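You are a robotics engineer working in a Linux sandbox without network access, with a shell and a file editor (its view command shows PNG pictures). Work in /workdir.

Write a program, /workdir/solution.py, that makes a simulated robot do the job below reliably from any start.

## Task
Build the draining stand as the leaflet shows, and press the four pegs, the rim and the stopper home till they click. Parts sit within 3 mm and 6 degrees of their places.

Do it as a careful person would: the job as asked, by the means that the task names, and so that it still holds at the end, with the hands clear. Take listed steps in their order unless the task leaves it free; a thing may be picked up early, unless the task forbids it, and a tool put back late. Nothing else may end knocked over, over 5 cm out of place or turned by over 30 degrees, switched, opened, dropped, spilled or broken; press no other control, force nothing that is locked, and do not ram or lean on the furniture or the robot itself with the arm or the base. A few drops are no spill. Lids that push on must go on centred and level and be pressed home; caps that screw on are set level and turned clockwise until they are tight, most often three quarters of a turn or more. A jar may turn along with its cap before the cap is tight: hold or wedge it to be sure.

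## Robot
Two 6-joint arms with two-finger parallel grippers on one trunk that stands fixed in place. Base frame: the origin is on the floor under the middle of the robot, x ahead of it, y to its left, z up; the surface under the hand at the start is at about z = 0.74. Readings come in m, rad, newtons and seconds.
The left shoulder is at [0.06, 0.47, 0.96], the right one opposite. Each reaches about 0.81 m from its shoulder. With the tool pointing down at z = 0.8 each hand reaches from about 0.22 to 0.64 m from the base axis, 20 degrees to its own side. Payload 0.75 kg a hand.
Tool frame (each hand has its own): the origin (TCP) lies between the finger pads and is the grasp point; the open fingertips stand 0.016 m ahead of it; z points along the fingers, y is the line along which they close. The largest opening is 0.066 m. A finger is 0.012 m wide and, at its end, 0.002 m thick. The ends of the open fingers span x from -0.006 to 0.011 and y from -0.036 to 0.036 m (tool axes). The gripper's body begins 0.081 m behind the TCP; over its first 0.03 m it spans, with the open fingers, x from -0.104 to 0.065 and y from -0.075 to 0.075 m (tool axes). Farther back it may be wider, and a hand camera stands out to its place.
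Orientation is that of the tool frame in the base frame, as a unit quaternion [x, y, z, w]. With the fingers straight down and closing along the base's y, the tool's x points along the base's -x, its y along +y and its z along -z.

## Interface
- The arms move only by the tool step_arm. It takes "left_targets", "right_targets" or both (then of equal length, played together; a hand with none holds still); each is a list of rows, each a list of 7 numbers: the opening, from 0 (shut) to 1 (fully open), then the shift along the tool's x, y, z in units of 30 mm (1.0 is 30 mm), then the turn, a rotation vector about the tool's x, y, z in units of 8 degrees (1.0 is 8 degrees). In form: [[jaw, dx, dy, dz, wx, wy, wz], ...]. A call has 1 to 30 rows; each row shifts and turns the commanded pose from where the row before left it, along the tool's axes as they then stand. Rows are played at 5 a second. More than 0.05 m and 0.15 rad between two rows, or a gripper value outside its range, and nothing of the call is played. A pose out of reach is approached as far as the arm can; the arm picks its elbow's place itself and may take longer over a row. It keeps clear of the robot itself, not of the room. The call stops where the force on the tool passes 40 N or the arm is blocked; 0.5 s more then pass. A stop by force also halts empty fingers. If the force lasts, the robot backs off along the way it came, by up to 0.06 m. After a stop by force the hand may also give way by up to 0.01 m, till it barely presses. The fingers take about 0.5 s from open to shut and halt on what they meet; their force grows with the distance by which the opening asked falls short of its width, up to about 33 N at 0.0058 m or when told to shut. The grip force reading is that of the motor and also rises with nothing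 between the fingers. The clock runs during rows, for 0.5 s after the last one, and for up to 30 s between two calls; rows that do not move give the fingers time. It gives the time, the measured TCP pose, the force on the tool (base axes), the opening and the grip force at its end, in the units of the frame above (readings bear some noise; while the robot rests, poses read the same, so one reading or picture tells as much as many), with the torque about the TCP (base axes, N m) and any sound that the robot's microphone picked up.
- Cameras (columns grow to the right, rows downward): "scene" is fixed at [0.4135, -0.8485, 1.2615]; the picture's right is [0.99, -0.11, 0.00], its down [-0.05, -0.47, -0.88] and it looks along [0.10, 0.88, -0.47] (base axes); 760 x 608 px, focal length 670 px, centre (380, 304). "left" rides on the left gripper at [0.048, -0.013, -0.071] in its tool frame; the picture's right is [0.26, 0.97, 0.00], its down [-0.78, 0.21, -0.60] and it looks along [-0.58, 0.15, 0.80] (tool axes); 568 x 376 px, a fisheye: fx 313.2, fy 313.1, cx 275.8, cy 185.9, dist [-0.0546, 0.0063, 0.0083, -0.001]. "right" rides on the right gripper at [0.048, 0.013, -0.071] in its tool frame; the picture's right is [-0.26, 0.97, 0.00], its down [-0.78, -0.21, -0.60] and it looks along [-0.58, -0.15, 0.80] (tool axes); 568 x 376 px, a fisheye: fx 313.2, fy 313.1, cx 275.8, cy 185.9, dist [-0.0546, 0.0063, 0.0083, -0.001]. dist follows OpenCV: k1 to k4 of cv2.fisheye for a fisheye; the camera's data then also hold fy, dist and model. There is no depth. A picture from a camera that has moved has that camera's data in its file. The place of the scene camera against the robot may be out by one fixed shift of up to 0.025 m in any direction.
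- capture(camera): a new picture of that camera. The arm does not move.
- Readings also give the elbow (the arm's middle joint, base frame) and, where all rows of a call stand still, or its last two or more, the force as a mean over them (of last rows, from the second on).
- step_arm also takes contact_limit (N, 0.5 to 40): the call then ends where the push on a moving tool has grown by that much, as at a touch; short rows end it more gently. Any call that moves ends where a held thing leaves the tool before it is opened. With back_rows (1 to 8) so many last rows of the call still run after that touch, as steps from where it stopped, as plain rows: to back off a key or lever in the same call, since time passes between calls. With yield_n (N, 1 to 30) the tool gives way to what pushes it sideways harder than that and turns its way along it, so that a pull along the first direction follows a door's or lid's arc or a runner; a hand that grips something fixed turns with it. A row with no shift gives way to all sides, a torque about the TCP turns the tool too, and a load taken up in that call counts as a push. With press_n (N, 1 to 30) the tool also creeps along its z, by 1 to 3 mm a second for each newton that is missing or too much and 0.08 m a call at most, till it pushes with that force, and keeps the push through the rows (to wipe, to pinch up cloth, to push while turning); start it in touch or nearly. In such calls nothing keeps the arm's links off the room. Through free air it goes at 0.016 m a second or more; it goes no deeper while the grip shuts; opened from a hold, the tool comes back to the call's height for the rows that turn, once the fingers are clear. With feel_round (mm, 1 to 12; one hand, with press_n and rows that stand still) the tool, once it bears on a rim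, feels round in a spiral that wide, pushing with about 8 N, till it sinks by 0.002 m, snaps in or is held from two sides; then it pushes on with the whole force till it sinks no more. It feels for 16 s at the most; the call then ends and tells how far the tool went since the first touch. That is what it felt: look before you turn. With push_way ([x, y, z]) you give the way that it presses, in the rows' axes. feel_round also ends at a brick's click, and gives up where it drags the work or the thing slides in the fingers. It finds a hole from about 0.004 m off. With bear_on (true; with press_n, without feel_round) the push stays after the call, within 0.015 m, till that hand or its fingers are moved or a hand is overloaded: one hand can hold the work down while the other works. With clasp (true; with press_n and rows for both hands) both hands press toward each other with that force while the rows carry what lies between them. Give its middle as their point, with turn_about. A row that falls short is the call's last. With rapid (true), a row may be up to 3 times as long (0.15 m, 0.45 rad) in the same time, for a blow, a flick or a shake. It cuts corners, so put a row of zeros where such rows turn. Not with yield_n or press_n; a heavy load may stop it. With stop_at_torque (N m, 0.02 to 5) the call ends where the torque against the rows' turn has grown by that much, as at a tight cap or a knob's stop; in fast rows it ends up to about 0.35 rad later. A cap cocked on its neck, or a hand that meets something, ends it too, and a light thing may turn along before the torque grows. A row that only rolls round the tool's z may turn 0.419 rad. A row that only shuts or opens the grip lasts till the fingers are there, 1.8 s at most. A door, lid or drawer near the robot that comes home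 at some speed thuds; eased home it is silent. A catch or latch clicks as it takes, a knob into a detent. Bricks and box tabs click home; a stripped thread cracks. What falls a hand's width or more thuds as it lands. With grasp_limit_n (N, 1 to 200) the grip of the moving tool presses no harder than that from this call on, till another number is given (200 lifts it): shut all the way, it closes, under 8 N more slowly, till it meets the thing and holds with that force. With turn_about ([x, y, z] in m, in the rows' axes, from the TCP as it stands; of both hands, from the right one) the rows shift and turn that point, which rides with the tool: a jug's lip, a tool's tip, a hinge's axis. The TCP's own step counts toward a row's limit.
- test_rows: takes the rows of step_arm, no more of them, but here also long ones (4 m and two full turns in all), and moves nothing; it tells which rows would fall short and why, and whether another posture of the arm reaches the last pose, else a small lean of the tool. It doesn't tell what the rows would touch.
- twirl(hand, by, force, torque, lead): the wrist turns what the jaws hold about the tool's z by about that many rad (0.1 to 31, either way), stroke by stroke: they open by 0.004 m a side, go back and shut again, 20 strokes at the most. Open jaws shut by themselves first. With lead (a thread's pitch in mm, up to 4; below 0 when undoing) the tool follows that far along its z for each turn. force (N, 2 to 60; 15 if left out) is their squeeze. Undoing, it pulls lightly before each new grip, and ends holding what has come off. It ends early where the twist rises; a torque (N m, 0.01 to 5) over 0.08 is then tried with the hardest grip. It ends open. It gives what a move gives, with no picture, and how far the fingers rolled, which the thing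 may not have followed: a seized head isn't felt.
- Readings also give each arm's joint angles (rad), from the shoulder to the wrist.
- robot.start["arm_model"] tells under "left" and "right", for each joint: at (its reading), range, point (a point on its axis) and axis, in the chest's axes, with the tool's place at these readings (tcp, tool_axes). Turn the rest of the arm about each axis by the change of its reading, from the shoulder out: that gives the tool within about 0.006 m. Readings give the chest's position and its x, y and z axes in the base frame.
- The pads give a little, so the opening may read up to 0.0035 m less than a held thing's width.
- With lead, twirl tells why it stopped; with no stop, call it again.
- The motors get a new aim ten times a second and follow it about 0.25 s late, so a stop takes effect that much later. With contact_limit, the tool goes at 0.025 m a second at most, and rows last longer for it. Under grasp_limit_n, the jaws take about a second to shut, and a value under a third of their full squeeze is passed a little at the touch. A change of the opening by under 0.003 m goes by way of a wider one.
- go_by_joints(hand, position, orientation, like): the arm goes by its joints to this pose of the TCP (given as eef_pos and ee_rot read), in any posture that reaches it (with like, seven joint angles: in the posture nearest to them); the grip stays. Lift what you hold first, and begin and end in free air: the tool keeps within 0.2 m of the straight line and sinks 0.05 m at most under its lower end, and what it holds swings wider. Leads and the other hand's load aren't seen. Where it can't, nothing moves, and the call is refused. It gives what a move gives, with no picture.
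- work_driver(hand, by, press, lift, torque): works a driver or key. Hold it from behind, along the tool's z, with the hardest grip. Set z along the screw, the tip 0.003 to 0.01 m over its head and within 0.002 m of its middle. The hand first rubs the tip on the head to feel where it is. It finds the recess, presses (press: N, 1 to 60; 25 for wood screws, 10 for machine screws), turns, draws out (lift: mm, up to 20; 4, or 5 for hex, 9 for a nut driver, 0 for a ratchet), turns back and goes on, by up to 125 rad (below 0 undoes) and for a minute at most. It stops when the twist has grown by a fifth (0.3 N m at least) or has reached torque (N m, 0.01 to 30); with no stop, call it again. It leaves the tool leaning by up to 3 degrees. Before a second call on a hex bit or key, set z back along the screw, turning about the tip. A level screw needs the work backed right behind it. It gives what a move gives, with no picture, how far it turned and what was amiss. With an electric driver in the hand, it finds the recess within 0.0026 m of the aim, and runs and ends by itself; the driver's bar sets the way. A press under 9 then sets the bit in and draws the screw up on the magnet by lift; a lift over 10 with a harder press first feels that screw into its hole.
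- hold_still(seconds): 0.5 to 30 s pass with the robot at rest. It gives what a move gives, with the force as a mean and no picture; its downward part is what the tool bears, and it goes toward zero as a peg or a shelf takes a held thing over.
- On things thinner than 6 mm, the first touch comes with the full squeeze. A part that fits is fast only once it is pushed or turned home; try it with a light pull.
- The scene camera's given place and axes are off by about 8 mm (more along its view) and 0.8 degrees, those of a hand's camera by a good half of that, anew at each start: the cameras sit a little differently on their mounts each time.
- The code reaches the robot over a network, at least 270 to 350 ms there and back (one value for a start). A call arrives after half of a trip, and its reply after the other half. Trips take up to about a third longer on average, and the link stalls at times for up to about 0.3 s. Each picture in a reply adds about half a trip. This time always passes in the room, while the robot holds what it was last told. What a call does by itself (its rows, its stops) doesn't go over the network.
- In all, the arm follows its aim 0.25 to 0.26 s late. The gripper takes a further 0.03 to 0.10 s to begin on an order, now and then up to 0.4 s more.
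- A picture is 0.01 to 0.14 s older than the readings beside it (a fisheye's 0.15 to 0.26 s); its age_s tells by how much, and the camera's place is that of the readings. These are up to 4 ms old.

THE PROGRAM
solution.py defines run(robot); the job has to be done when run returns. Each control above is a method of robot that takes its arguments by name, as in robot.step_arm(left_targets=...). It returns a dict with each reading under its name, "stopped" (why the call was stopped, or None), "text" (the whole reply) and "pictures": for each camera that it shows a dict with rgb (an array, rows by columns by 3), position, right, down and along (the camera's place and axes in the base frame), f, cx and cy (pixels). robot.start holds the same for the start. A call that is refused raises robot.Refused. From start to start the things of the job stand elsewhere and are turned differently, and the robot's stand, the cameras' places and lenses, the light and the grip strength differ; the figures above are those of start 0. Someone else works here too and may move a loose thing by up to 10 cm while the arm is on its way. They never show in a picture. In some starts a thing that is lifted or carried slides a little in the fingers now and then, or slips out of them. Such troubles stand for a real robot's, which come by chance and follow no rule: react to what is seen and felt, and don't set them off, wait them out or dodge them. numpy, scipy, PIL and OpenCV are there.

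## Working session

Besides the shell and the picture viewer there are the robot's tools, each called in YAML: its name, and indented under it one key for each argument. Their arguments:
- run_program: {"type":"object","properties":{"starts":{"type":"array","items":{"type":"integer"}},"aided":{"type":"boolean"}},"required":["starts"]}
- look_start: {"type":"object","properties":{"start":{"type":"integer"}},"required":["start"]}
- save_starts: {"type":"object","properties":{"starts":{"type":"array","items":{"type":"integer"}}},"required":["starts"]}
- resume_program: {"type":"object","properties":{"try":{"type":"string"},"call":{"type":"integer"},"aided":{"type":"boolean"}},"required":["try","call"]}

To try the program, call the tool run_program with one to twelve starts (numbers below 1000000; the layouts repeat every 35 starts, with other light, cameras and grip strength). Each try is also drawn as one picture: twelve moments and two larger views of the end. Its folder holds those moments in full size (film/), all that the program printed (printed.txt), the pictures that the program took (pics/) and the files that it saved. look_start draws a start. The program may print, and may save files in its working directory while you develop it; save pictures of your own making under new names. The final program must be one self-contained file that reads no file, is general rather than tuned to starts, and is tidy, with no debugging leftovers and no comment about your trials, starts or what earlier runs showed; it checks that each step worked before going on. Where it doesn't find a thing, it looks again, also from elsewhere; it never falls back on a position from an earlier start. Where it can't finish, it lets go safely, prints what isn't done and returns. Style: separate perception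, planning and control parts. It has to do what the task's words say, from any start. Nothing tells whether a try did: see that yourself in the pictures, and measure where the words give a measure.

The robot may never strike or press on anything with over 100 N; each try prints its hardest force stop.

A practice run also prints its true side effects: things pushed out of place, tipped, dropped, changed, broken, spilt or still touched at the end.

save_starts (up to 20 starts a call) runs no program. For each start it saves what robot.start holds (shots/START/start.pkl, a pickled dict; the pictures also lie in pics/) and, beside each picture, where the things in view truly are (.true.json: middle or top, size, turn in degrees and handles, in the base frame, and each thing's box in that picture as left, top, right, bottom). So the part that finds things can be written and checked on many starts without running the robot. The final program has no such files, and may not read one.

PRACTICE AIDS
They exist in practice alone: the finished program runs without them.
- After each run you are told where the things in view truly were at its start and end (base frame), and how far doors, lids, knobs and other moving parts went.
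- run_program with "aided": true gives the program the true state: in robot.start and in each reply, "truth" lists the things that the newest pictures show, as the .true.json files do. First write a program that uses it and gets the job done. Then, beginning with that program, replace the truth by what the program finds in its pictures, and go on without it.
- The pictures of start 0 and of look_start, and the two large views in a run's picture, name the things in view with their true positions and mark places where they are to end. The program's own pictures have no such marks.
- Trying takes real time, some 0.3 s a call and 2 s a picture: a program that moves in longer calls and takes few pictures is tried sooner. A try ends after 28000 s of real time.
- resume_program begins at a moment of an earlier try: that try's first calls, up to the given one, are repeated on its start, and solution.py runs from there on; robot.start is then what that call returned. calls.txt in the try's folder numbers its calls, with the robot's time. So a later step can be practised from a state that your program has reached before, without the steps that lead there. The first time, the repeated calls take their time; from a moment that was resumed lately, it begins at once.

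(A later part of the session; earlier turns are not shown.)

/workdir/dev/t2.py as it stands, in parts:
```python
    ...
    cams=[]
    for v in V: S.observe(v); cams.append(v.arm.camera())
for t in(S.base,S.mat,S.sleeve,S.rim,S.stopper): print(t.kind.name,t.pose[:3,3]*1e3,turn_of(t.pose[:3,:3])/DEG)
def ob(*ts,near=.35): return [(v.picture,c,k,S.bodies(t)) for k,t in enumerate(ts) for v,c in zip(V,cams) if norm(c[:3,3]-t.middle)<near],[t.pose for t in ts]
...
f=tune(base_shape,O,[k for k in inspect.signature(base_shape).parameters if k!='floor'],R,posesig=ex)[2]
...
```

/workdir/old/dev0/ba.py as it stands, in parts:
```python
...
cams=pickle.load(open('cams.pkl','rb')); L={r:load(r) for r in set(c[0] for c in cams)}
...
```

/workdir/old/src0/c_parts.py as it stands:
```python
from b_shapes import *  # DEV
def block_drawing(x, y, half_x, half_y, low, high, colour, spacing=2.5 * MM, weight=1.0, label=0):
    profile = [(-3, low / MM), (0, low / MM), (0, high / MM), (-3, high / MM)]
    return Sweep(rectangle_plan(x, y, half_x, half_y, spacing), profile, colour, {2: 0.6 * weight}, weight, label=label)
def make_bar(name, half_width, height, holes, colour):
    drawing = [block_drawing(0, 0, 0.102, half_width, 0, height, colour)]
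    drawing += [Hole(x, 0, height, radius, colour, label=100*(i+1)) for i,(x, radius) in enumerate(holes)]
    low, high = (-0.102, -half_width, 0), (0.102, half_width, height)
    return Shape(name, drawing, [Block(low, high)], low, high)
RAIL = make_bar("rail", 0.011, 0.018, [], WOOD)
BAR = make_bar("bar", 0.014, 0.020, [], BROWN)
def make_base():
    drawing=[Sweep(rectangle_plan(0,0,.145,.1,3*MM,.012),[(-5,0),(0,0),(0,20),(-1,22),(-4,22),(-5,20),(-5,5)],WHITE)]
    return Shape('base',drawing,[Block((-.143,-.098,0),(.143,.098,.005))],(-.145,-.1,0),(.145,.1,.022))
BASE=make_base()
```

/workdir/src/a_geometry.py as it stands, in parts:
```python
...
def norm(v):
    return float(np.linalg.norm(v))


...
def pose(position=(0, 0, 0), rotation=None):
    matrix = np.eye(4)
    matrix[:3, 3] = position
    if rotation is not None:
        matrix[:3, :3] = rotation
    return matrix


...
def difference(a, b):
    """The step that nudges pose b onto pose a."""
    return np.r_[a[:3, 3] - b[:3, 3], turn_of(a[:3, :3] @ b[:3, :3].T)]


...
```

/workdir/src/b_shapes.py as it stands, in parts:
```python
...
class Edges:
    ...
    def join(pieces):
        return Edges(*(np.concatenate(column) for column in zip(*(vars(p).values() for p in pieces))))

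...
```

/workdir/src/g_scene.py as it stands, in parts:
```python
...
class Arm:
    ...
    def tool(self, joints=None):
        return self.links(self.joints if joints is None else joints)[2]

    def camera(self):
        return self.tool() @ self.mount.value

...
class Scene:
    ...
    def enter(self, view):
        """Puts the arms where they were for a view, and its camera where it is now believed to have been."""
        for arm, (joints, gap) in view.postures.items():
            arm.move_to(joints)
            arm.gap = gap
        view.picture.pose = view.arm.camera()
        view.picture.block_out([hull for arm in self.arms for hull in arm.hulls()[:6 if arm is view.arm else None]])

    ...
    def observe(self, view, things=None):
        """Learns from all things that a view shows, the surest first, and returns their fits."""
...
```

```bash
cd /workdir/dev && python3 - <<'E'
s=open('t2.py').read()
s=s[:s.index("for t in(S.base,S.mat")].replace("S.observe(v); cams.append(v.arm.camera())","S.enter(v); P0=v.arm.tool(); F=S.observe(v); d=difference(v.arm.tool(),P0); print(len(cams),v.arm.name[0],f'{norm(d[:3])*1e3:.1f}mm {norm(d[3:])/DEG:.2f}',' '.join(f'{t.kind.name[:5]}:{f.agreement:.1f}/{f.surprise:.0f}' for t,f in F.items() if t.kind not in(HOOP,PEG))) if it==0 and 34<len(cams)<50 else 0; cams.append(v.arm.camera())")
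exec(s)
for a in S.arms: print(a.offsets.value*1e3,a.sag.value*1e3,difference(a.stand.value,pose(a.chain.shoulder))*1e3,difference(a.mount.value,a.told_mount)*1e3)
E
```

```text
35 l 1.3mm 0.08 base:1.0/1 mat:0.7/0 peg h:0.5/0 sleev:0.9/1 rim:0.6/2 grid:1.0/1
36 r 47.8mm 4.20 base:0.7/4 mat:0.0/0 hoop :0.2/3 rail:0.9/6 rail:0.9/6
37 r 2.8mm 0.14 base:0.4/4 mat:0.3/5 hoop :0.0/0 peg h:0.0/0 rail:0.3/1 rail:0.3/0
38 r 5.1mm 1.36 base:0.3/1 mat:0.0/0 peg h:0.4/2 sleev:0.1/2 rim:0.0/0 grid:0.0/3 stopp:0.0/0
39 r 7.5mm 0.81 base:0.4/5 mat:0.3/3 hoop :0.6/3 rail:0.5/3 rail:0.8/7
40 r 5.5mm 0.54 base:0.3/3 mat:0.0/0 peg h:0.6/4 sleev:0.1/1 grid:0.0/0 stopp:0.0/0
41 r 6.7mm 1.15 base:0.2/1 mat:0.0/0 hoop :0.0/0 peg h:0.2/1 sleev:0.1/1 rim:0.0/0
42 r 2.9mm 0.34 base:0.3/6 mat:0.8/2 hoop :0.7/2 peg h:0.1/1 sleev:0.1/1 rail:0.1/0
43 r 2.9mm 0.86 base:0.3/4 mat:0.0/0 hoop :0.6/3 peg h:0.3/3 sleev:0.1/2 stopp:0.0/0 rail:0.5/1
44 r 2.9mm 0.33 base:0.4/3 mat:0.3/2 peg h:0.6/2 rail:0.2/1 rail:0.1/1
45 r 3.1mm 0.33 base:0.4/1 mat:0.7/1 peg h:0.0/0 sleev:0.1/0 rim:0.0/0 grid:0.0/2
46 r 0.0mm 0.01 base:0.4/5 mat:0.4/4 hoop :0.0/0 peg h:0.0/0 sleev:0.1/2 rim:0.1/4 grid:0.0/0 stopp:0.0/0
47 r 4.5mm 0.68 base:0.3/3 mat:0.0/0 hoop :0.0/0 peg h:0.3/1 sleev:0.1/2
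48 r 3.8mm 0.52 base:0.3/3 mat:0.1/2 hoop :0.3/2 peg h:0.4/1 sleev:0.1/0 rim:0.1/2 stopp:0.0/0
49 r 0.0mm 0.00 base:0.2/1 mat:0.1/3 hoop :0.1/1 peg h:0.2/3 sleev:0.1/1 rim:0.0/0 grid:0.0/0 rail:0.0/0 rail:0.1/2
[22.19  7.14  1.36 70.04 -9.58 12.04] [ 0.   -1.22  8.18  0.06 -5.04  0.  ] [ -0.05   4.56   0.59 -13.17  -0.12  43.62] [  3.81   0.34  -0.54  -6.76 -12.78  -0.01]
[ 74.99  71.17 -63.74 -55.17 -18.46 -25.1 ] [  0.    17.61  80.69 -19.4  -25.01   0.  ] [ -8.73  37.43 -12.83  34.77   3.06 -58.6 ] [ -5.45   3.15   4.01   1.6  -13.19  -1.78]
```

```bash
cd /workdir; ls; ls src dev runs; wc -l src/*.py dev/*.py
```

```text
dev
leaf.py
mont.py
old
pics
runs
shots
solution.py
src
start0
tr.py
v
dev:
G.pkl
__pycache__
ba.py
cams.pkl
cams15.pkl
lib0.py
m15.pkl
plot.py
poses5.pkl
sheet.py
t1.py
t2.py
vis.py

runs:
002_start1
004_start0
005_start8
006_start15
006_start8
007_start15
008_start0
008_start3

src:
__pycache__
a_geometry.py
b_shapes.py
c_parts.py
d_camera.py
e_fitting.py
f_kinematics.py
g_scene.py
  114 src/a_geometry.py
  251 src/b_shapes.py
  175 src/c_parts.py
  135 src/d_camera.py
  167 src/e_fitting.py
   67 src/f_kinematics.py
  290 src/g_scene.py
   37 dev/ba.py
   37 dev/lib0.py
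   13 dev/plot.py
   11 dev/sheet.py
   29 dev/t1.py
   31 dev/t2.py
   19 dev/vis.py
 1376 total
```

```bash
cd /workdir; cat src/a_geometry.py src/b_shapes.py
```

```text
import itertools
from dataclasses import dataclass
from functools import cached_property

import cv2
import numpy as np
from scipy.spatial.transform import Rotation

# ======================================================================================
# Geometry. Poses are 4 x 4 matrices in the base frame; lengths are in m, angles in rad.
# ======================================================================================

MM = 0.001
DEG = np.pi / 180
EX, EY, EZ = np.eye(3)


def unit(v):
    v = np.asarray(v, float)
    return v / np.maximum(np.linalg.norm(v, axis=-1, keepdims=True), 1e-12)


def norm(v):
    return float(np.linalg.norm(v))


def skew(v):
    return np.array([[0, -v[2], v[1]], [v[2], 0, -v[0]], [-v[1], v[0], 0]])


def turn(vector):
    """The rotation matrix of a rotation vector."""
    return cv2.Rodrigues(np.asarray(vector, float))[0]


def turn_of(rotation):
    """The rotation vector of a rotation matrix."""
    return Rotation.from_matrix(rotation).as_rotvec()


def turn_between(a, b):
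    """The smallest rotation that takes direction a to direction b."""
    a, b = unit(a), unit(b)
    axis = np.cross(a, b)
    if norm(axis) < 1e-9:
        axis = np.cross(a, EX if abs(a[0]) < 0.9 else EY)
    return turn(unit(axis) * np.arctan2(norm(np.cross(a, b)), a @ b))


def pose(position=(0, 0, 0), rotation=None):
    matrix = np.eye(4)
    matrix[:3, 3] = position
    if rotation is not None:
        matrix[:3, :3] = rotation
    return matrix


def flat_pose(x, y, z, yaw=0.0):
    return pose((x, y, z), turn(EZ * yaw))


def inverse(matrix):
    return pose(-matrix[:3, :3].T @ matrix[:3, 3], matrix[:3, :3].T)


def carry(matrix, points):
    return np.asarray(points) @ matrix[:3, :3].T + matrix[:3, 3]


def shifted(matrix, shift):
    return pose(matrix[:3, 3] + shift, matrix[:3, :3])


def nudged(matrix, step):
    """A pose shifted by step[:3] and turned about its own origin by step[3:] (outer axes)."""
    return pose(matrix[:3, 3] + step[:3], turn(step[3:]) @ matrix[:3, :3])


def difference(a, b):
    """The step that nudges pose b onto pose a."""
    return np.r_[a[:3, 3] - b[:3, 3], turn_of(a[:3, :3] @ b[:3, :3].T)]


def lever(origin, point):
    """Turns a step taken about one origin into the same motion taken about another point."""
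    matrix = np.eye(6)
    matrix[:3, 3:] = -skew(point - origin)
    return matrix


def in_axes(rotation):
    """Turns a step given in some axes into the outer axes."""
    return np.kron(np.eye(2), rotation)


def scatter(shift, angle):
    """The covariance of a step from its standard deviations along and about the axes."""
    return np.diag(np.r_[np.broadcast_to(shift, 3), np.broadcast_to(angle, 3)] ** 2)


def ramp(value, low, high):
    return np.clip((value - low) / (high - low), 0, 1)


def yaw_of(matrix):
    return float(np.arctan2(matrix[1, 0], matrix[0, 0]))


def angle_between(a, b):
    return float(np.arccos(np.clip(unit(a) @ unit(b), -1, 1)))


def wrap(angle, period=2 * np.pi):
    return (angle + period / 2) % period - period / 2
from a_geometry import *  # DEV
# ======================================================================================
# Shapes: the edges that a thing shows to a camera, and the room that it takes up.
# Their constructors take millimetres.
# ======================================================================================

GREEN, WOOD, BROWN, WHITE, BLACK, BLUE, STEEL = range(7)

# An outline parts a colour from any other, a crease a bright face from a darker one,
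# a spot is the crease round one of the sleeve's perforations, and a seam is any change of shade.
OUTLINE, CREASE, SPOT, SEAM = range(4)


@dataclass
class Edges:
    """Samples of edges: place, tangent and the way to the side that has the colour (or is brighter)."""
    point: np.ndarray
    tangent: np.ndarray
    inward: np.ndarray
    colour: np.ndarray
    kind: np.ndarray
    weight: np.ndarray

    @staticmethod
    def of(point, tangent, inward, colour, kind, weight=1.0):
        n = len(point)
        return Edges(point, np.broadcast_to(tangent, (n, 3)), np.broadcast_to(inward, (n, 3)),
                     np.full(n, colour), np.full(n, kind), np.full(n, weight))

    @staticmethod
    def join(pieces):
        return Edges(*(np.concatenate(column) for column in zip(*(vars(p).values() for p in pieces))))

    def __getitem__(self, chosen):
        return Edges(*(column[chosen] for column in vars(self).values()))

    def __len__(self):
        return len(self.point)


def circle(count, x=0, y=0):
    """A round plan for a sweep: points and their outward normals."""
    angle = (np.arange(count) + 0.5) * 2 * np.pi / count
    return np.tile([x * MM, y * MM, 0.0], (count, 1)), np.c_[np.cos(angle), np.sin(angle), np.zeros(count)]


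def rectangle(half_x, half_y, spacing, radius=0.0, x=0, y=0):
    """A plan for a sweep: points round a rectangle with rounded corners and their outward normals."""
    points, normals = [], []
    for quarter in range(4):
        spin = turn(EZ * quarter * np.pi / 2)
        a, b = (half_x, half_y) if quarter % 2 == 0 else (half_y, half_x)
        count = max(5, int(2 * (b - radius) / spacing))
        side = [(a, t, 0) for t in ((np.arange(count) + 0.5) / count * 2 - 1) * (b - radius)]
        out = [EX] * count
        steps = int(np.ceil(2 * radius / spacing))
        for angle in (np.arange(steps) + 0.5) / max(steps, 1) * np.pi / 2:
            out.append((np.cos(angle), np.sin(angle), 0))
            side.append((a - radius + radius * out[-1][0], b - radius + radius * out[-1][1], 0))
        points.append(np.array(side) @ spin.T)
        normals.append(np.array(out) @ spin.T)
    return (np.vstack(points) + (x, y, 0)) * MM, np.vstack(normals)


class Sweep:
    """A profile of (outward offset, height) corners, counter-clockwise, swept round a plan.

    Corners named in creases show even between two faces, the flatter one being the brighter.
    The outline is of the given kind and weight.
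    """

    def __init__(self, plan, profile, colour, creases=None, outline=(OUTLINE, 1.0)):
        self.centre, self.outward = plan
        self.profile = np.array(profile, float) * MM
        self.colour, self.creases, self.outline = colour, creases or {}, outline
        self.tangent = np.cross(EZ, self.outward)
        self.rings = self.centre + self.profile[:, 0, None, None] * self.outward + self.profile[:, 1, None, None] * EZ
        step = unit(np.diff(self.profile, axis=0))
        self.along = step[:, 0, None, None] * self.outward + step[:, 1, None, None] * EZ
        self.normals = step[:, 1, None, None] * self.outward - step[:, 0, None, None] * EZ
        self.convex = step[:-1, 0] * step[1:, 1] - step[:-1, 1] * step[1:, 0] > 0
        self.brighter_after = np.abs(step[1:, 0]) > np.abs(step[:-1, 0])
        self.round = bool(np.ptp(self.centre, axis=0).max() < 1e-9)

    def edges(self, eye):
        facing = np.sum(unit(eye - self.rings[:-1]) * self.normals, axis=2)
        pieces = []
        for k in np.flatnonzero(self.convex) + 1:
            ring, before, after = self.rings[k], facing[k - 1], facing[k]
            border = (before > 0) != (after > 0)
            if k in self.creases:
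                shown = (before > 0.12) & (after > 0.12)
                if not self.outline or self.outline[0] == SEAM:
                    shown = (after if self.brighter_after[k - 1] else before) > 0.12
                    border &= ~shown
                bright = self.along[k] if self.brighter_after[k - 1] else -self.along[k - 1]
                pieces.append(Edges.of(ring[shown], self.tangent[shown], bright[shown], self.colour, CREASE, self.creases[k]))
            if self.outline:
                inward = -(self.normals[k - 1] + self.normals[k])
                pieces.append(Edges.of(ring[border], self.tangent[border], inward[border], self.colour, *self.outline))
        return pieces + (self.flanks(eye) if self.round and self.outline else [])

    def flanks(self, eye):
        """The straight outlines of the outer walls of a round thing."""
        offset = eye - self.centre[0]
        bearing, distance = np.arctan2(offset[1], offset[0]), max(norm(offset[:2]), 1e-9)
        pieces = []
        for (r0, z0), (r1, z1) in zip(self.profile[:-1], self.profile[1:]):
            if z1 - z0 < 2.5 * MM:
                continue
            cosine = (r0 + (r1 - r0) * (offset[2] - z0) / (z1 - z0)) / distance
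            if abs(cosine) > 0.98:
                continue
            count = max(2, int((z1 - z0) / (2 * MM)))
            t = ((np.arange(count) + 0.5) / count)[:, None]
            for side in (1, -1):
                out = turn(EZ * (bearing + side * np.arccos(cosine)))[:, 0]
                low, high = self.centre[0] + r0 * out + z0 * EZ, self.centre[0] + r1 * out + z1 * EZ
                pieces.append(Edges.of(low + t * (high - low), unit(high - low), -out, self.colour, *self.outline))
        return pieces


class Holes:
    """The mouths of dark holes, given by their middles, their axes and their radii."""

    def __init__(self, centres, axes, radii, colour, kind=CREASE, weight=1.0, count=14):
        centres = np.array(centres, float)
        axes, radii = np.broadcast_to(axes, centres.shape), np.broadcast_to(radii, len(centres))
        outward = np.array([circle(count)[1] @ turn_between(EZ, axis).T for axis in axes])
        self.axis = np.repeat(axes, count, axis=0)
        ring = (centres[:, None] + radii[:, None, None] * outward).reshape(-1, 3) * MM
        outward = outward.reshape(-1, 3)
        self.all = Edges.of(ring, np.cross(self.axis, outward), outward, colour, kind, weight)

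    def edges(self, eye):
        return [self.all[np.sum(unit(eye - self.all.point) * self.axis, axis=1) > 0.35]]


class Wire:
    """A round wire along a line of points."""

    def __init__(self, line, radius, colour):
        self.line, self.radius, self.colour = line * MM, radius * MM, colour
        self.tangent = unit(np.gradient(line, axis=0))

    def edges(self, eye):
        across = np.cross(self.tangent, unit(eye - self.line))
        clear = np.linalg.norm(across, axis=1) > 0.2
        across = unit(across[clear])
        return [Edges.of(self.line[clear] + side * self.radius * across, self.tangent[clear], -side * across,
                         self.colour, OUTLINE) for side in (1, -1)]


class Block:
    """A solid box with its faces along the axes."""

    def __init__(self, half_x, half_y, low, high, x=0, y=0):
        self.low, self.high = np.array([x - half_x, y - half_y, low]) * MM, np.array([x + half_x, y + half_y, high]) * MM

    def cuts(self, eye, points, grown):
        """Which of the lines from the eye to the points pass through the solid."""
        way = points - eye
        way = np.where(np.abs(way) < 1e-9, 1e-9, way)
        a, b = (self.low - grown - eye) / way, (self.high + grown - eye) / way
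        return np.maximum(np.minimum(a, b).max(axis=1), 0) < np.minimum(np.maximum(a, b).min(axis=1), 1)

    def distance(self, points):
        beyond = np.maximum(self.low - points, points - self.high)
        return np.linalg.norm(np.maximum(beyond, 0), axis=-1) + np.minimum(beyond.max(axis=-1), 0)


class Tube:
    """A solid tube, or with no bore a rod, along z."""

    def __init__(self, bore, radius, low, high, x=0, y=0):
        self.centre, self.bore, self.radius = np.array([x, y]) * MM, bore * MM, radius * MM
        self.low, self.high = np.array([x - radius, y - radius, low]) * MM, np.array([x + radius, y + radius, high]) * MM

    def cuts(self, eye, points, grown):
        way = points - eye
        rise = np.where(np.abs(way[:, 2]) < 1e-9, 1e-9, way[:, 2])
        a, b = (self.low[2] - grown - eye[2]) / rise, (self.high[2] + grown - eye[2]) / rise
        first, last = np.maximum(np.minimum(a, b), 0), np.minimum(np.maximum(a, b), 1)
        start, flat = eye[:2] - self.centre, way[:, :2]
        nearest = np.clip(-(flat @ start) / np.maximum(np.sum(flat ** 2, axis=1), 1e-12), first, last)
        off = [np.linalg.norm(start + t[:, None] * flat, axis=1) for t in (nearest, first, last)]
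        return (first < last) & (off[0] < self.radius + grown) & (np.maximum(off[1], off[2]) > self.bore - grown)

    def distance(self, points):
        off = np.linalg.norm(points[..., :2] - self.centre, axis=-1)
        across = np.maximum(off - self.radius, self.bore - off) if self.bore else off - self.radius
        along = np.maximum(self.low[2] - points[..., 2], points[..., 2] - self.high[2])
        return np.hypot(np.maximum(across, 0), np.maximum(along, 0)) + np.minimum(np.maximum(across, along), 0)


class Beads:
    """A row of solid balls."""

    def __init__(self, centres, radius):
        self.centres, self.radius = centres * MM, radius * MM
        self.low, self.high = self.centres.min(axis=0) - self.radius, self.centres.max(axis=0) + self.radius

    def cuts(self, eye, points, grown):
        way, to_balls = points - eye, self.centres - eye
        length2 = np.sum(way ** 2, axis=1)[:, None]
        dots = way @ to_balls.T
        t = np.clip(dots / length2, 0, 1)
        gap2 = np.sum(to_balls ** 2, axis=1) - 2 * t * dots + t * t * length2
        return gap2.min(axis=1) < (self.radius + grown) ** 2

    def distance(self, points):
        gap2 = np.sum(points ** 2, axis=-1)[..., None] - 2 * points @ self.centres.T + np.sum(self.centres ** 2, axis=1)
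        return np.sqrt(np.maximum(gap2.min(axis=-1), 0)) - self.radius


class Shape:
    """A thing in its own frame: the origin is in the middle of its foot, z is up."""

    def __init__(self, drawing, solids):
        self.drawing, self.solids = drawing, solids
        self.low, self.high = np.min([s.low for s in solids], axis=0), np.max([s.high for s in solids], axis=0)
        self.middle, half = (self.low + self.high) / 2, (self.high - self.low) / 2
        self.size = norm(half)
        self.bounds = Block(*half[:2] / MM, self.low[2] / MM, self.high[2] / MM, *self.middle[:2] / MM)

    def edges(self, eye):
        """The edges that show from a point in the thing's frame."""
        found = Edges.join([piece for element in self.drawing for piece in element.edges(eye)])
        return found[~self.hides(eye, found.point + 1.5 * MM * unit(eye - found.point), -0.7 * MM)]

    def hides(self, eye, points, grown):
        hidden = np.zeros(len(points), bool)
        near = np.flatnonzero(self.bounds.cuts(eye, points, grown))
        if len(near):
            for solid in self.solids:
                hidden[near] |= solid.cuts(eye, points[near], grown)
        return hidden

    def distance(self, points):
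        return np.min([solid.distance(points) for solid in self.solids], axis=0)

    @cached_property
    def skin(self):
        """Points spread over the thing's surface."""
        axes = [np.linspace(a, b, int((b - a) / (7 * MM)) + 2) for a, b in zip(self.low, self.high)]
        points = np.array(list(itertools.product(*axes)))
        points = points[np.abs(self.distance(points)) < 4 * MM]
        for _ in range(2):
            slope = np.stack([self.distance(points + 1e-4 * e) - self.distance(points - 1e-4 * e) for e in np.eye(3)], axis=1)
            points = points - unit(slope) * self.distance(points)[:, None]
        return points
```

```bash
cd /workdir; cat src/c_parts.py src/d_camera.py
```

```text
from b_shapes import *  # DEV
# ======================================================================================
# The kit and the gripper, in millimetres.
# ======================================================================================


def slab(half_x, half_y, low, high, colour, spacing=3.1, x=0, y=0, outline=(OUTLINE, 1.0), crease=0.6):
    profile = [(-3, low), (0, low), (0, high), (-3, high)]
    return Sweep(rectangle(half_x, half_y, spacing, 0, x, y), profile, colour, {2: crease} if crease else None, outline)


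def mat_shape(half_x=158.8, half_y=398.0, thickness=12.0):
    return Shape([slab(half_x, half_y, -thickness, 0, BLUE, 6.3, crease=0)], [Block(half_x, half_y, -thickness, 0)])


def hoop_holder_shape(half_x=50.0, half_y=105.0, wall=30.0, height=22.0):
    middles = (wall / 2 - half_x, half_x - wall / 2)
    return Shape([slab(wall / 2, half_y, 0, height, WOOD, 3.3, x) for x in middles],
                 [Block(wall / 2, half_y, 0, height, x) for x in middles] + [Block(half_x, half_y, 0, 4)])


def peg_holder_shape(half_x=25.0, half_y=95.0, height=22.0):
    return Shape([slab(half_x, half_y, 0, height, WOOD, 3.3)], [Block(half_x, half_y, 0, height)])


def base_shape(half_x=144.9, half_y=99.6, corner=12.6, wall=17.0, undercut=3.1, floor=6.0,
               row_x=-33.7, rail_y=36.6, bar_y=-62.3, stud=3.5, stud_top=19.9,
               cup_x=104.0, cup_y=44.6, cup=32.7, cup_bore=28.4, cup_top=19.6,
               spout_x=103.8, spout_y=-55.0, spout_bore=3.8, spout_top=19.5):
    studs = [(row_x + end, y) for end in (-92, 92) for y in (rail_y - 35, rail_y + 35, bar_y)] + [(cup_x, cup_y)]
    side = [(-5, 0), (-undercut, 0), (0, wall - 2), (-1, wall), (-4, wall)]
    drawing = [Sweep(rectangle(half_x, half_y, 3.1, corner), side, WHITE),
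               Sweep(circle(60, cup_x, cup_y), [(cup, floor), (cup, cup_top), (cup_bore, cup_top), (cup_bore, floor)],
                     WHITE, {1: 0.4, 2: 0.4}, None),
               Holes([(spout_x, spout_y, spout_top)], EZ, spout_bore, WHITE, count=24)]
    drawing += [Sweep(circle(10, x, y), [(stud, floor), (stud, stud_top), (0, stud_top)], WHITE, {1: 0.3}, None) for x, y in studs]
    solids = [Block(half_x - 4, half_y - 4, 0, floor), Tube(cup_bore, cup, 0, cup_top, cup_x, cup_y),
              Tube(0, 7, 0, spout_top - 1, spout_x, spout_y)]
    solids += [Block(2, half_y - 5, 3, wall - 0.5, side * (half_x - 2.5)) for side in (1, -1)]
    solids += [Block(half_x - 5, 2, 3, wall - 0.5, 0, side * (half_y - 2.5)) for side in (1, -1)]
    return Shape(drawing, solids + [Tube(0, 4, 0, stud_top, x, y) for x, y in studs])


def drilled_shape(half_y, height, holes, hole, end_hole, sunk, colour):
    mouths = Holes([(x, 0, height - sunk) for x in (*holes, -92, 92)], EZ, [hole] * len(holes) + [end_hole] * 2, colour)
    return Shape([slab(102, half_y, 0, height, colour, 2.6), mouths], [Block(102, half_y, 0, height)])


RAIL_HOLES = (-70, -42, -14, 14, 42, 70)
BAR_HOLES = (-66, -22, 22, 66)


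def rail_shape(half_y=11.0, height=18.0, hole=4.36, end_hole=4.33, sunk=1.0):
    return drilled_shape(half_y, height, RAIL_HOLES, hole, end_hole, sunk, WOOD)


def bar_shape(half_y=14.0, height=20.0, hole=6.42, end_hole=4.48, sunk=0.8):
    return drilled_shape(half_y, height, BAR_HOLES, hole, end_hole, sunk, BROWN)


def hoop_shape(half=35.0, wire=4.0, top=90.0):
    spring = top - wire - half
    leg, angle = np.linspace(3, spring, 20), np.linspace(0, np.pi, 42)[1:-1]
    line = np.vstack([np.c_[0 * leg - half, 0 * leg, leg], np.c_[-half * np.cos(angle), 0 * angle, spring + half * np.sin(angle)],
                      np.c_[0 * leg + half, 0 * leg, leg[::-1]]])
    feet = [Sweep(circle(10, x), [(0, 0), (wire - 1, 0), (wire, 1)], GREEN) for x in (-half, half)]
    return Shape([Wire(line, wire, GREEN)] + feet, [Beads(line, wire)])


def peg_shape(shaft=6.0, cap=6.9, cap_low=85.0, cap_high=96.5, tip=3.9, length=100.0, point=4.5):
    return Shape([Sweep(circle(16), [(0, 0), (point, 0), (shaft, 2), (shaft, cap_low)], WOOD),
                  Sweep(circle(20), [(shaft, cap_low), (cap, cap_low), (cap, cap_high), (tip, length), (0, length)], GREEN)],
                 [Tube(0, shaft, 0, length - 2), Tube(0, cap, cap_low, cap_high), Tube(0, tip, 0, length)])


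def grid_shape(radius=24.5, ring=20.0, hub=8.8, bore=4.6, height=8.0):
    return Shape([Sweep(circle(56), [(ring, 0), (radius, 0), (radius, height), (ring, height)], GREEN, {2: 0.5}),
                  Sweep(circle(40), [(radius, height), (ring, height), (ring, 0)], GREEN, {1: 0.6}, None),
                  Sweep(circle(20), [(hub, 0), (hub, height), (bore, height), (bore, 0)], GREEN, {1: 0.5, 2: 1.0}, None)],
                 [Tube(0, radius, 0, height - 0.5)])


def sleeve_shape(radius=28.5, bore=25.5, height=85.0, first_row=20.5, row_pitch=11.0, spot=2.0):
    bearings = [(k + row / 2) * 2 * np.pi / 18 for row in range(5) for k in range(18)]
    axes = np.c_[np.cos(bearings), np.sin(bearings), np.zeros(90)]
    centres = radius * axes + np.outer(np.repeat(first_row + row_pitch * np.arange(5), 18), EZ)
    wall = [(bore, 1), (bore, 0), (radius, 0), (radius, height), (bore, height), (bore, height - 1)]
    return Shape([Sweep(circle(64), wall, STEEL, {1: 0.5, 2: 0.5, 3: 1.0, 4: 1.0}, (SEAM, 0.25)),
                  Holes(centres, axes, spot, STEEL, SPOT, 0.7, 4)], [Tube(bore, radius, 0, height)])


def rim_shape(flange=28.8, spigot=25.0, bore=22.0, shoulder=8.0, height=16.0):
    profile = [(bore, 1), (bore, 0), (spigot, 0), (spigot, shoulder), (flange, shoulder), (flange, height), (bore, height), (bore, 1)]
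    return Shape([Sweep(circle(56), profile, GREEN, {5: 0.6}, (OUTLINE, 1.0)),
                  Sweep(circle(48), [(flange, height), (bore, height), (bore, 0)], GREEN, {1: 0.7}, None)],
                 [Tube(bore, spigot, 0, height), Tube(bore, flange, shoulder, height)])


def stopper_shape(radius=12.0, top=9.6, height=20.0, shoulder=17.6, bore=7.3):
    return Shape([Sweep(circle(36), [(bore, 0), (radius, 0), (radius, shoulder), (top, height), (0, height)], BLACK),
                  Holes([(0, 0, 0)], -EZ, bore, BLACK, weight=0.7)], [Tube(0, radius, 0, shoulder), Tube(0, top, 0, height)])


@dataclass(eq=False)
class Kind:
    """A kind of thing. folds: how often it looks the same in a turn about z (0: round)."""
    name: str
    shape: Shape
    colour: int
    folds: int
    rests: tuple = (np.eye(3),)         # how it may lie on a level surface


UPRIGHT, ON_SIDE, UPTURNED = np.eye(3), turn(EX * np.pi / 2), turn(EX * np.pi)

MAT = Kind("mat", mat_shape(), BLUE, 2)
HOOP_HOLDER = Kind("hoop holder", hoop_holder_shape(), WOOD, 2)
PEG_HOLDER = Kind("peg holder", peg_holder_shape(), WOOD, 2)
BASE = Kind("base", base_shape(), WHITE, 1)
RAIL = Kind("rail", rail_shape(), WOOD, 2)
BAR = Kind("peg bar", bar_shape(), BROWN, 2)
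HOOP = Kind("hoop", hoop_shape(), GREEN, 2, (ON_SIDE,))
PEG = Kind("peg", peg_shape(), WOOD, 0, (ON_SIDE,))
GRID = Kind("grid", grid_shape(), GREEN, 0)
SLEEVE = Kind("sleeve", sleeve_shape(), STEEL, 18, (UPRIGHT, ON_SIDE))
RIM = Kind("rim", rim_shape(), GREEN, 0, (UPRIGHT, UPTURNED))
STOPPER = Kind("stopper", stopper_shape(), BLACK, 0, (UPRIGHT, ON_SIDE, UPTURNED))

# How the kit is packed: the holders on the mat, the hoops and pegs in their holders.
HOOP_HOLDER_PLACE, PEG_HOLDER_PLACE = pose((0.0707, 0.2798, 0)), pose((0.1057, -0.2797, 0))
HOOP_SLOTS = [pose((0, (36 * k - 90) * MM, 4 * MM)) for k in range(6)]
PEG_SLOTS = [pose((0, (67.5 - 45 * k) * MM, 4 * MM)) for k in range(4)]

TABLE_TOP = 0.74
MAT_TOP = TABLE_TOP + 0.012

OPENING = 0.066
FINGER_END = 15.6 * MM


def corners(half_x, half_y, low, high, x=0, y=0):
    return np.array(list(itertools.product((x - half_x, x + half_x), (y - half_y, y + half_y), (low, high))), float)


def finger_hulls(gap):
    """Both fingers as the corners of convex pieces, in the tool's frame."""
    middle = [(x, y, -35) for x in (-19.2, 19.1) for y in (5, 24)]
    wedge = [(x, y, 15.6) for x in (-1, 8.9) for y in (0, 2)] + middle
    angle = np.arange(12) * np.pi / 6
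    bulge = [(x, y, z) for x, z in (*zip(15 + 13.5 * np.cos(angle), -51.5 + 13.5 * np.sin(angle)), (23.1, -44)) for y in (7, 26.2)]
    root = middle + [(x, y, -85) for x in (-30, 20) for y in (7, 26.2)]
    return [(np.array(piece) * MM + (0, gap / 2, 0)) * (1, side, 1) for piece in (wedge, bulge, root) for side in (1, -1)]


def body_hulls(side):
    """The slide, the hand's camera, the housing opposite and the motor; side is 1 for the left hand."""
    return [corners(*box) * MM for box in ((24, 72, -111, -81), (15, 14, -98, -64, 50, -13 * side),
                                           (29, 24, -140, -88, -75), (32, 32, -200, -111))]


class FingerEdges:
    """The outlines of the open fingers as their own camera sees them."""

    def edges(self, eye):
        lines = (((8.87, 2.1, 15.6), (19.1, 24, -35), 14, (0, 1, 1)), ((8.87, 0.07, 15.6), (-1, 0.07, 15.6), 5, (0, -1, 1)),
                 ((-1, 0.07, 15.6), (-19, 5, -35), 14, (0, -1, 0)))
        pieces = []
        for (a, b, count, outward), side in itertools.product(lines, (1, -1)):
            mirror, way = np.array([1, side, 1]), np.subtract(b, a)
            points = (a + np.linspace(0.1, 0.85, count)[:, None] * way) * MM + (0, OPENING / 2, 0)
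            pieces.append(Edges.of(points * mirror, unit(way) * mirror, -unit(outward) * mirror, BLACK, OUTLINE))
        return pieces


FINGERS = Shape([FingerEdges()], [Block(1, 1, -200, -199)])
from c_parts import *  # DEV
# ======================================================================================
# Perception, part 1: pictures, colours and edges.
# ======================================================================================


class Picture:
    """One picture of a hand's fisheye camera, with its colour maps and the place of the camera."""

    def __init__(self, data):
        self.data = data
        self.rgb = np.asarray(data["rgb"])
        self.focal = np.array([data["f"], data.get("fy", data["f"])])
        self.centre = np.array([data["cx"], data["cy"]]) - 0.5
        self.dist = np.array(data["dist"])
        axes = np.array([data["right"], data["down"], data["along"]]).T
        self.told = pose(data["position"], Rotation.from_matrix(axes).as_matrix())
        self.pose = self.told
        self.height, self.width = self.rgb.shape[:2]
        self.smooth = cv2.GaussianBlur(self.rgb.astype(np.float32), (0, 0), 0.7)
        self.blocked = np.zeros((self.height, self.width), np.uint8)
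        self.colours = self.classify()

    def classify(self):
        """How well each pixel fits each colour, from 0 to 1."""
        logs = np.log(cv2.GaussianBlur(self.smooth, (0, 0), 0.8) + 6)
        red, blue = logs[..., 0] - logs[..., 1], logs[..., 2] - logs[..., 1]
        warm = red - blue
        bright = np.maximum(np.maximum(self.smooth[..., 0], self.smooth[..., 1]), self.smooth[..., 2])
        return {
            GREEN: ramp(-np.maximum(red, blue), 0.14, 0.32),
            WOOD: ramp(warm, 0.24, 0.42) * ramp(red, -0.10, 0.0) * ramp(red, 0.45, 0.30),
            BROWN: ramp(red, 0.17, 0.28) * ramp(red, 0.7, 0.55),
            WHITE: ramp(np.abs(warm), 0.38, 0.24) * ramp(np.abs(red + blue), 0.45, 0.3) * ramp(bright, 70, 120),
            BLACK: ramp(bright, 72, 44) * ramp(np.abs(warm), 0.42, 0.24) * ramp(red + blue, -0.5, -0.3),
            BLUE: ramp(-warm, 0.16, 0.30) * ramp(-warm, 0.78, 0.64),
            STEEL: ramp(warm, 0.42, 0.28) * ramp(red + blue, -0.45, -0.3),
        }

    @cached_property
    def spots(self):
        """The middles of small dark spots on a grey or bluish ground."""
        shade = np.log(self.smooth[..., 2] + 12)
        dips = [cv2.morphologyEx(shade, cv2.MORPH_CLOSE, np.ones(size, np.uint8)) - shade for size in ((1, 13), (13, 1))]
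        dip = cv2.GaussianBlur(np.minimum(*dips), (0, 0), 0.8)
        ground = cv2.blur(self.colours[STEEL], (11, 11))
        rows, columns = np.nonzero((dip > 0.09) & (dip >= cv2.dilate(dip, np.ones((5, 5)))) & (ground > 0.9) & (self.blocked == 0))
        return np.c_[columns, rows].astype(float)

    def pixels(self, points):
        """Where points, given in the camera's frame, show."""
        off = np.maximum(np.hypot(points[:, 0], points[:, 1]), 1e-12)
        angle = np.arctan2(off, points[:, 2])
        return points[:, :2] * (self.bend(angle) / off)[:, None] * self.focal + self.centre

    def bend(self, angle):
        square = np.minimum(angle, 1.4) ** 2
        k = self.dist
        return angle * (1 + square * (k[0] + square * (k[1] + square * (k[2] + square * k[3]))))

    def project(self, points):
        return self.pixels(carry(inverse(self.pose), np.atleast_2d(points)))

    def sights(self, pixels):
        """The lines of sight of pixels, in the base frame."""
        flat = (np.atleast_2d(pixels) - self.centre) / self.focal
        off = np.maximum(np.linalg.norm(flat, axis=1), 1e-9)
        table = np.linspace(0, 1.4, 400)
        angle = np.interp(off, self.bend(table), table)
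        return np.c_[flat * (np.sin(angle) / off)[:, None], np.cos(angle)] @ self.pose[:3, :3].T

    def on_level(self, pixels, z):
        """Where the lines of sight of pixels meet the level plane at height z."""
        ways = self.sights(pixels)
        return self.pose[:3, 3] + ways * ((z - self.pose[2, 3]) / np.minimum(ways[:, 2], -1e-3))[:, None]

    def block_out(self, hulls):
        """Marks the pixels behind convex pieces, given by their corners, and those outside the lens's circle."""
        mask = np.zeros_like(self.blocked)
        between = np.linspace(0, 1, 8, endpoint=False)[None, :, None]
        for hull in hulls:
            points = carry(inverse(self.pose), hull)
            if points[:, 2].max() > 0.005:
                points[:, 2] = np.maximum(points[:, 2], 0.002)
                order = cv2.convexHull((points[:, :2] / points[:, 2:]).astype(np.float32), returnPoints=False)[:, 0]
                ways = unit(points[order])
                line = (ways[:, None] * (1 - between) + np.roll(ways, -1, axis=0)[:, None] * between).reshape(-1, 3)
                cv2.fillPoly(mask, [np.rint(self.pixels(line)).astype(np.int32)], 1)
        rows, columns = np.ogrid[:self.height, :self.width]
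        mask[np.hypot(columns - self.centre[0], rows - self.centre[1]) > 1.0 * self.focal[0]] = 1
        self.blocked = cv2.dilate(mask, cv2.getStructuringElement(cv2.MORPH_ELLIPSE, (11, 11)))

    def open_at(self, pixels, border=4):
        """Which pixels lie in the picture and not behind the robot."""
        column, row = np.rint(np.clip(pixels, -1, 1e4)).astype(int).T
        inside = (column >= border) & (column < self.width - border) & (row >= border) & (row < self.height - border)
        inside[inside] = self.blocked[row[inside], column[inside]] == 0
        return inside

    def find_edges(self, pixels, normals, edges, reach):
        """Along each normal, the offset (px) of the best edge of the right kind, and its strength."""
        stride = 0.5 if reach <= 6 else 1.0
        side, half = int(2.5 / stride), int(1 / stride)
        offsets = np.arange(-int(reach / stride) - side - 1, int(reach / stride) + side + 2) * stride
        places = pixels[:, None] + offsets[None, :, None] * normals[:, None]
        along = normals[:, None, ::-1] * (1, -1) * np.where(edges.kind == SPOT, 0.3, 1.0)[:, None, None]
        rgb = sum(sample(self.smooth, places + k * along) for k in (-1, 0, 1)) / 3
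        own = np.zeros(places.shape[:2], np.float32)
        for colour in np.unique(edges.colour):
            own[edges.colour == colour] = sample(self.colours[colour], places[edges.colour == colour])

        def at(values, shift):
            return values[:, side + shift:len(offsets) - side + shift]

        fall = at(rgb, -half) - at(rgb, half)
        level = 25 + 0.5 * (at(rgb, -half) + at(rgb, half)).max(axis=2)
        by_colour = ((edges.kind == OUTLINE) & (edges.colour != WHITE) & (edges.colour != BLACK))[:, None]
        dark = ((edges.kind == OUTLINE) & (edges.colour == BLACK))[:, None]
        steep = np.where(by_colour | (edges.kind == SEAM)[:, None], np.linalg.norm(fall, axis=2),
                         np.maximum(fall.mean(axis=2) * np.where(dark, -1.7, 1.7), 0))
        gate = at(own, -side) * np.where(by_colour, ramp(at(own, -side) - at(own, side), 0.1, 0.6), 1)
        peak = (steep[:, 1:-1] >= steep[:, :-2]) & (steep[:, 1:-1] > steep[:, 2:])
        contrast = (steep / level)[:, 1:-1]
        strength = peak * gate[:, 1:-1] * ramp(contrast, 0.04, 0.18)
        centres = offsets[side + 1:-side - 1]
        best = np.argmax(strength * (0.4 + np.minimum(contrast, 0.8)) / (1 + (centres / reach) ** 2), axis=1)
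        rows = np.arange(len(pixels))
        a, b, c = (steep[rows, best + k] for k in range(3))
        found = centres[best] + stride * 0.5 * (a - c) / np.minimum(a - 2 * b + c, -1e-6) * peak[rows, best]
        return found, strength[rows, best] * self.open_at(pixels + found[:, None] * normals, 2)


def sample(image, pixels):
    """The values of an image at a table of pixels."""
    return cv2.remap(image, pixels.astype(np.float32), None, cv2.INTER_LINEAR, borderMode=cv2.BORDER_REPLICATE)
```

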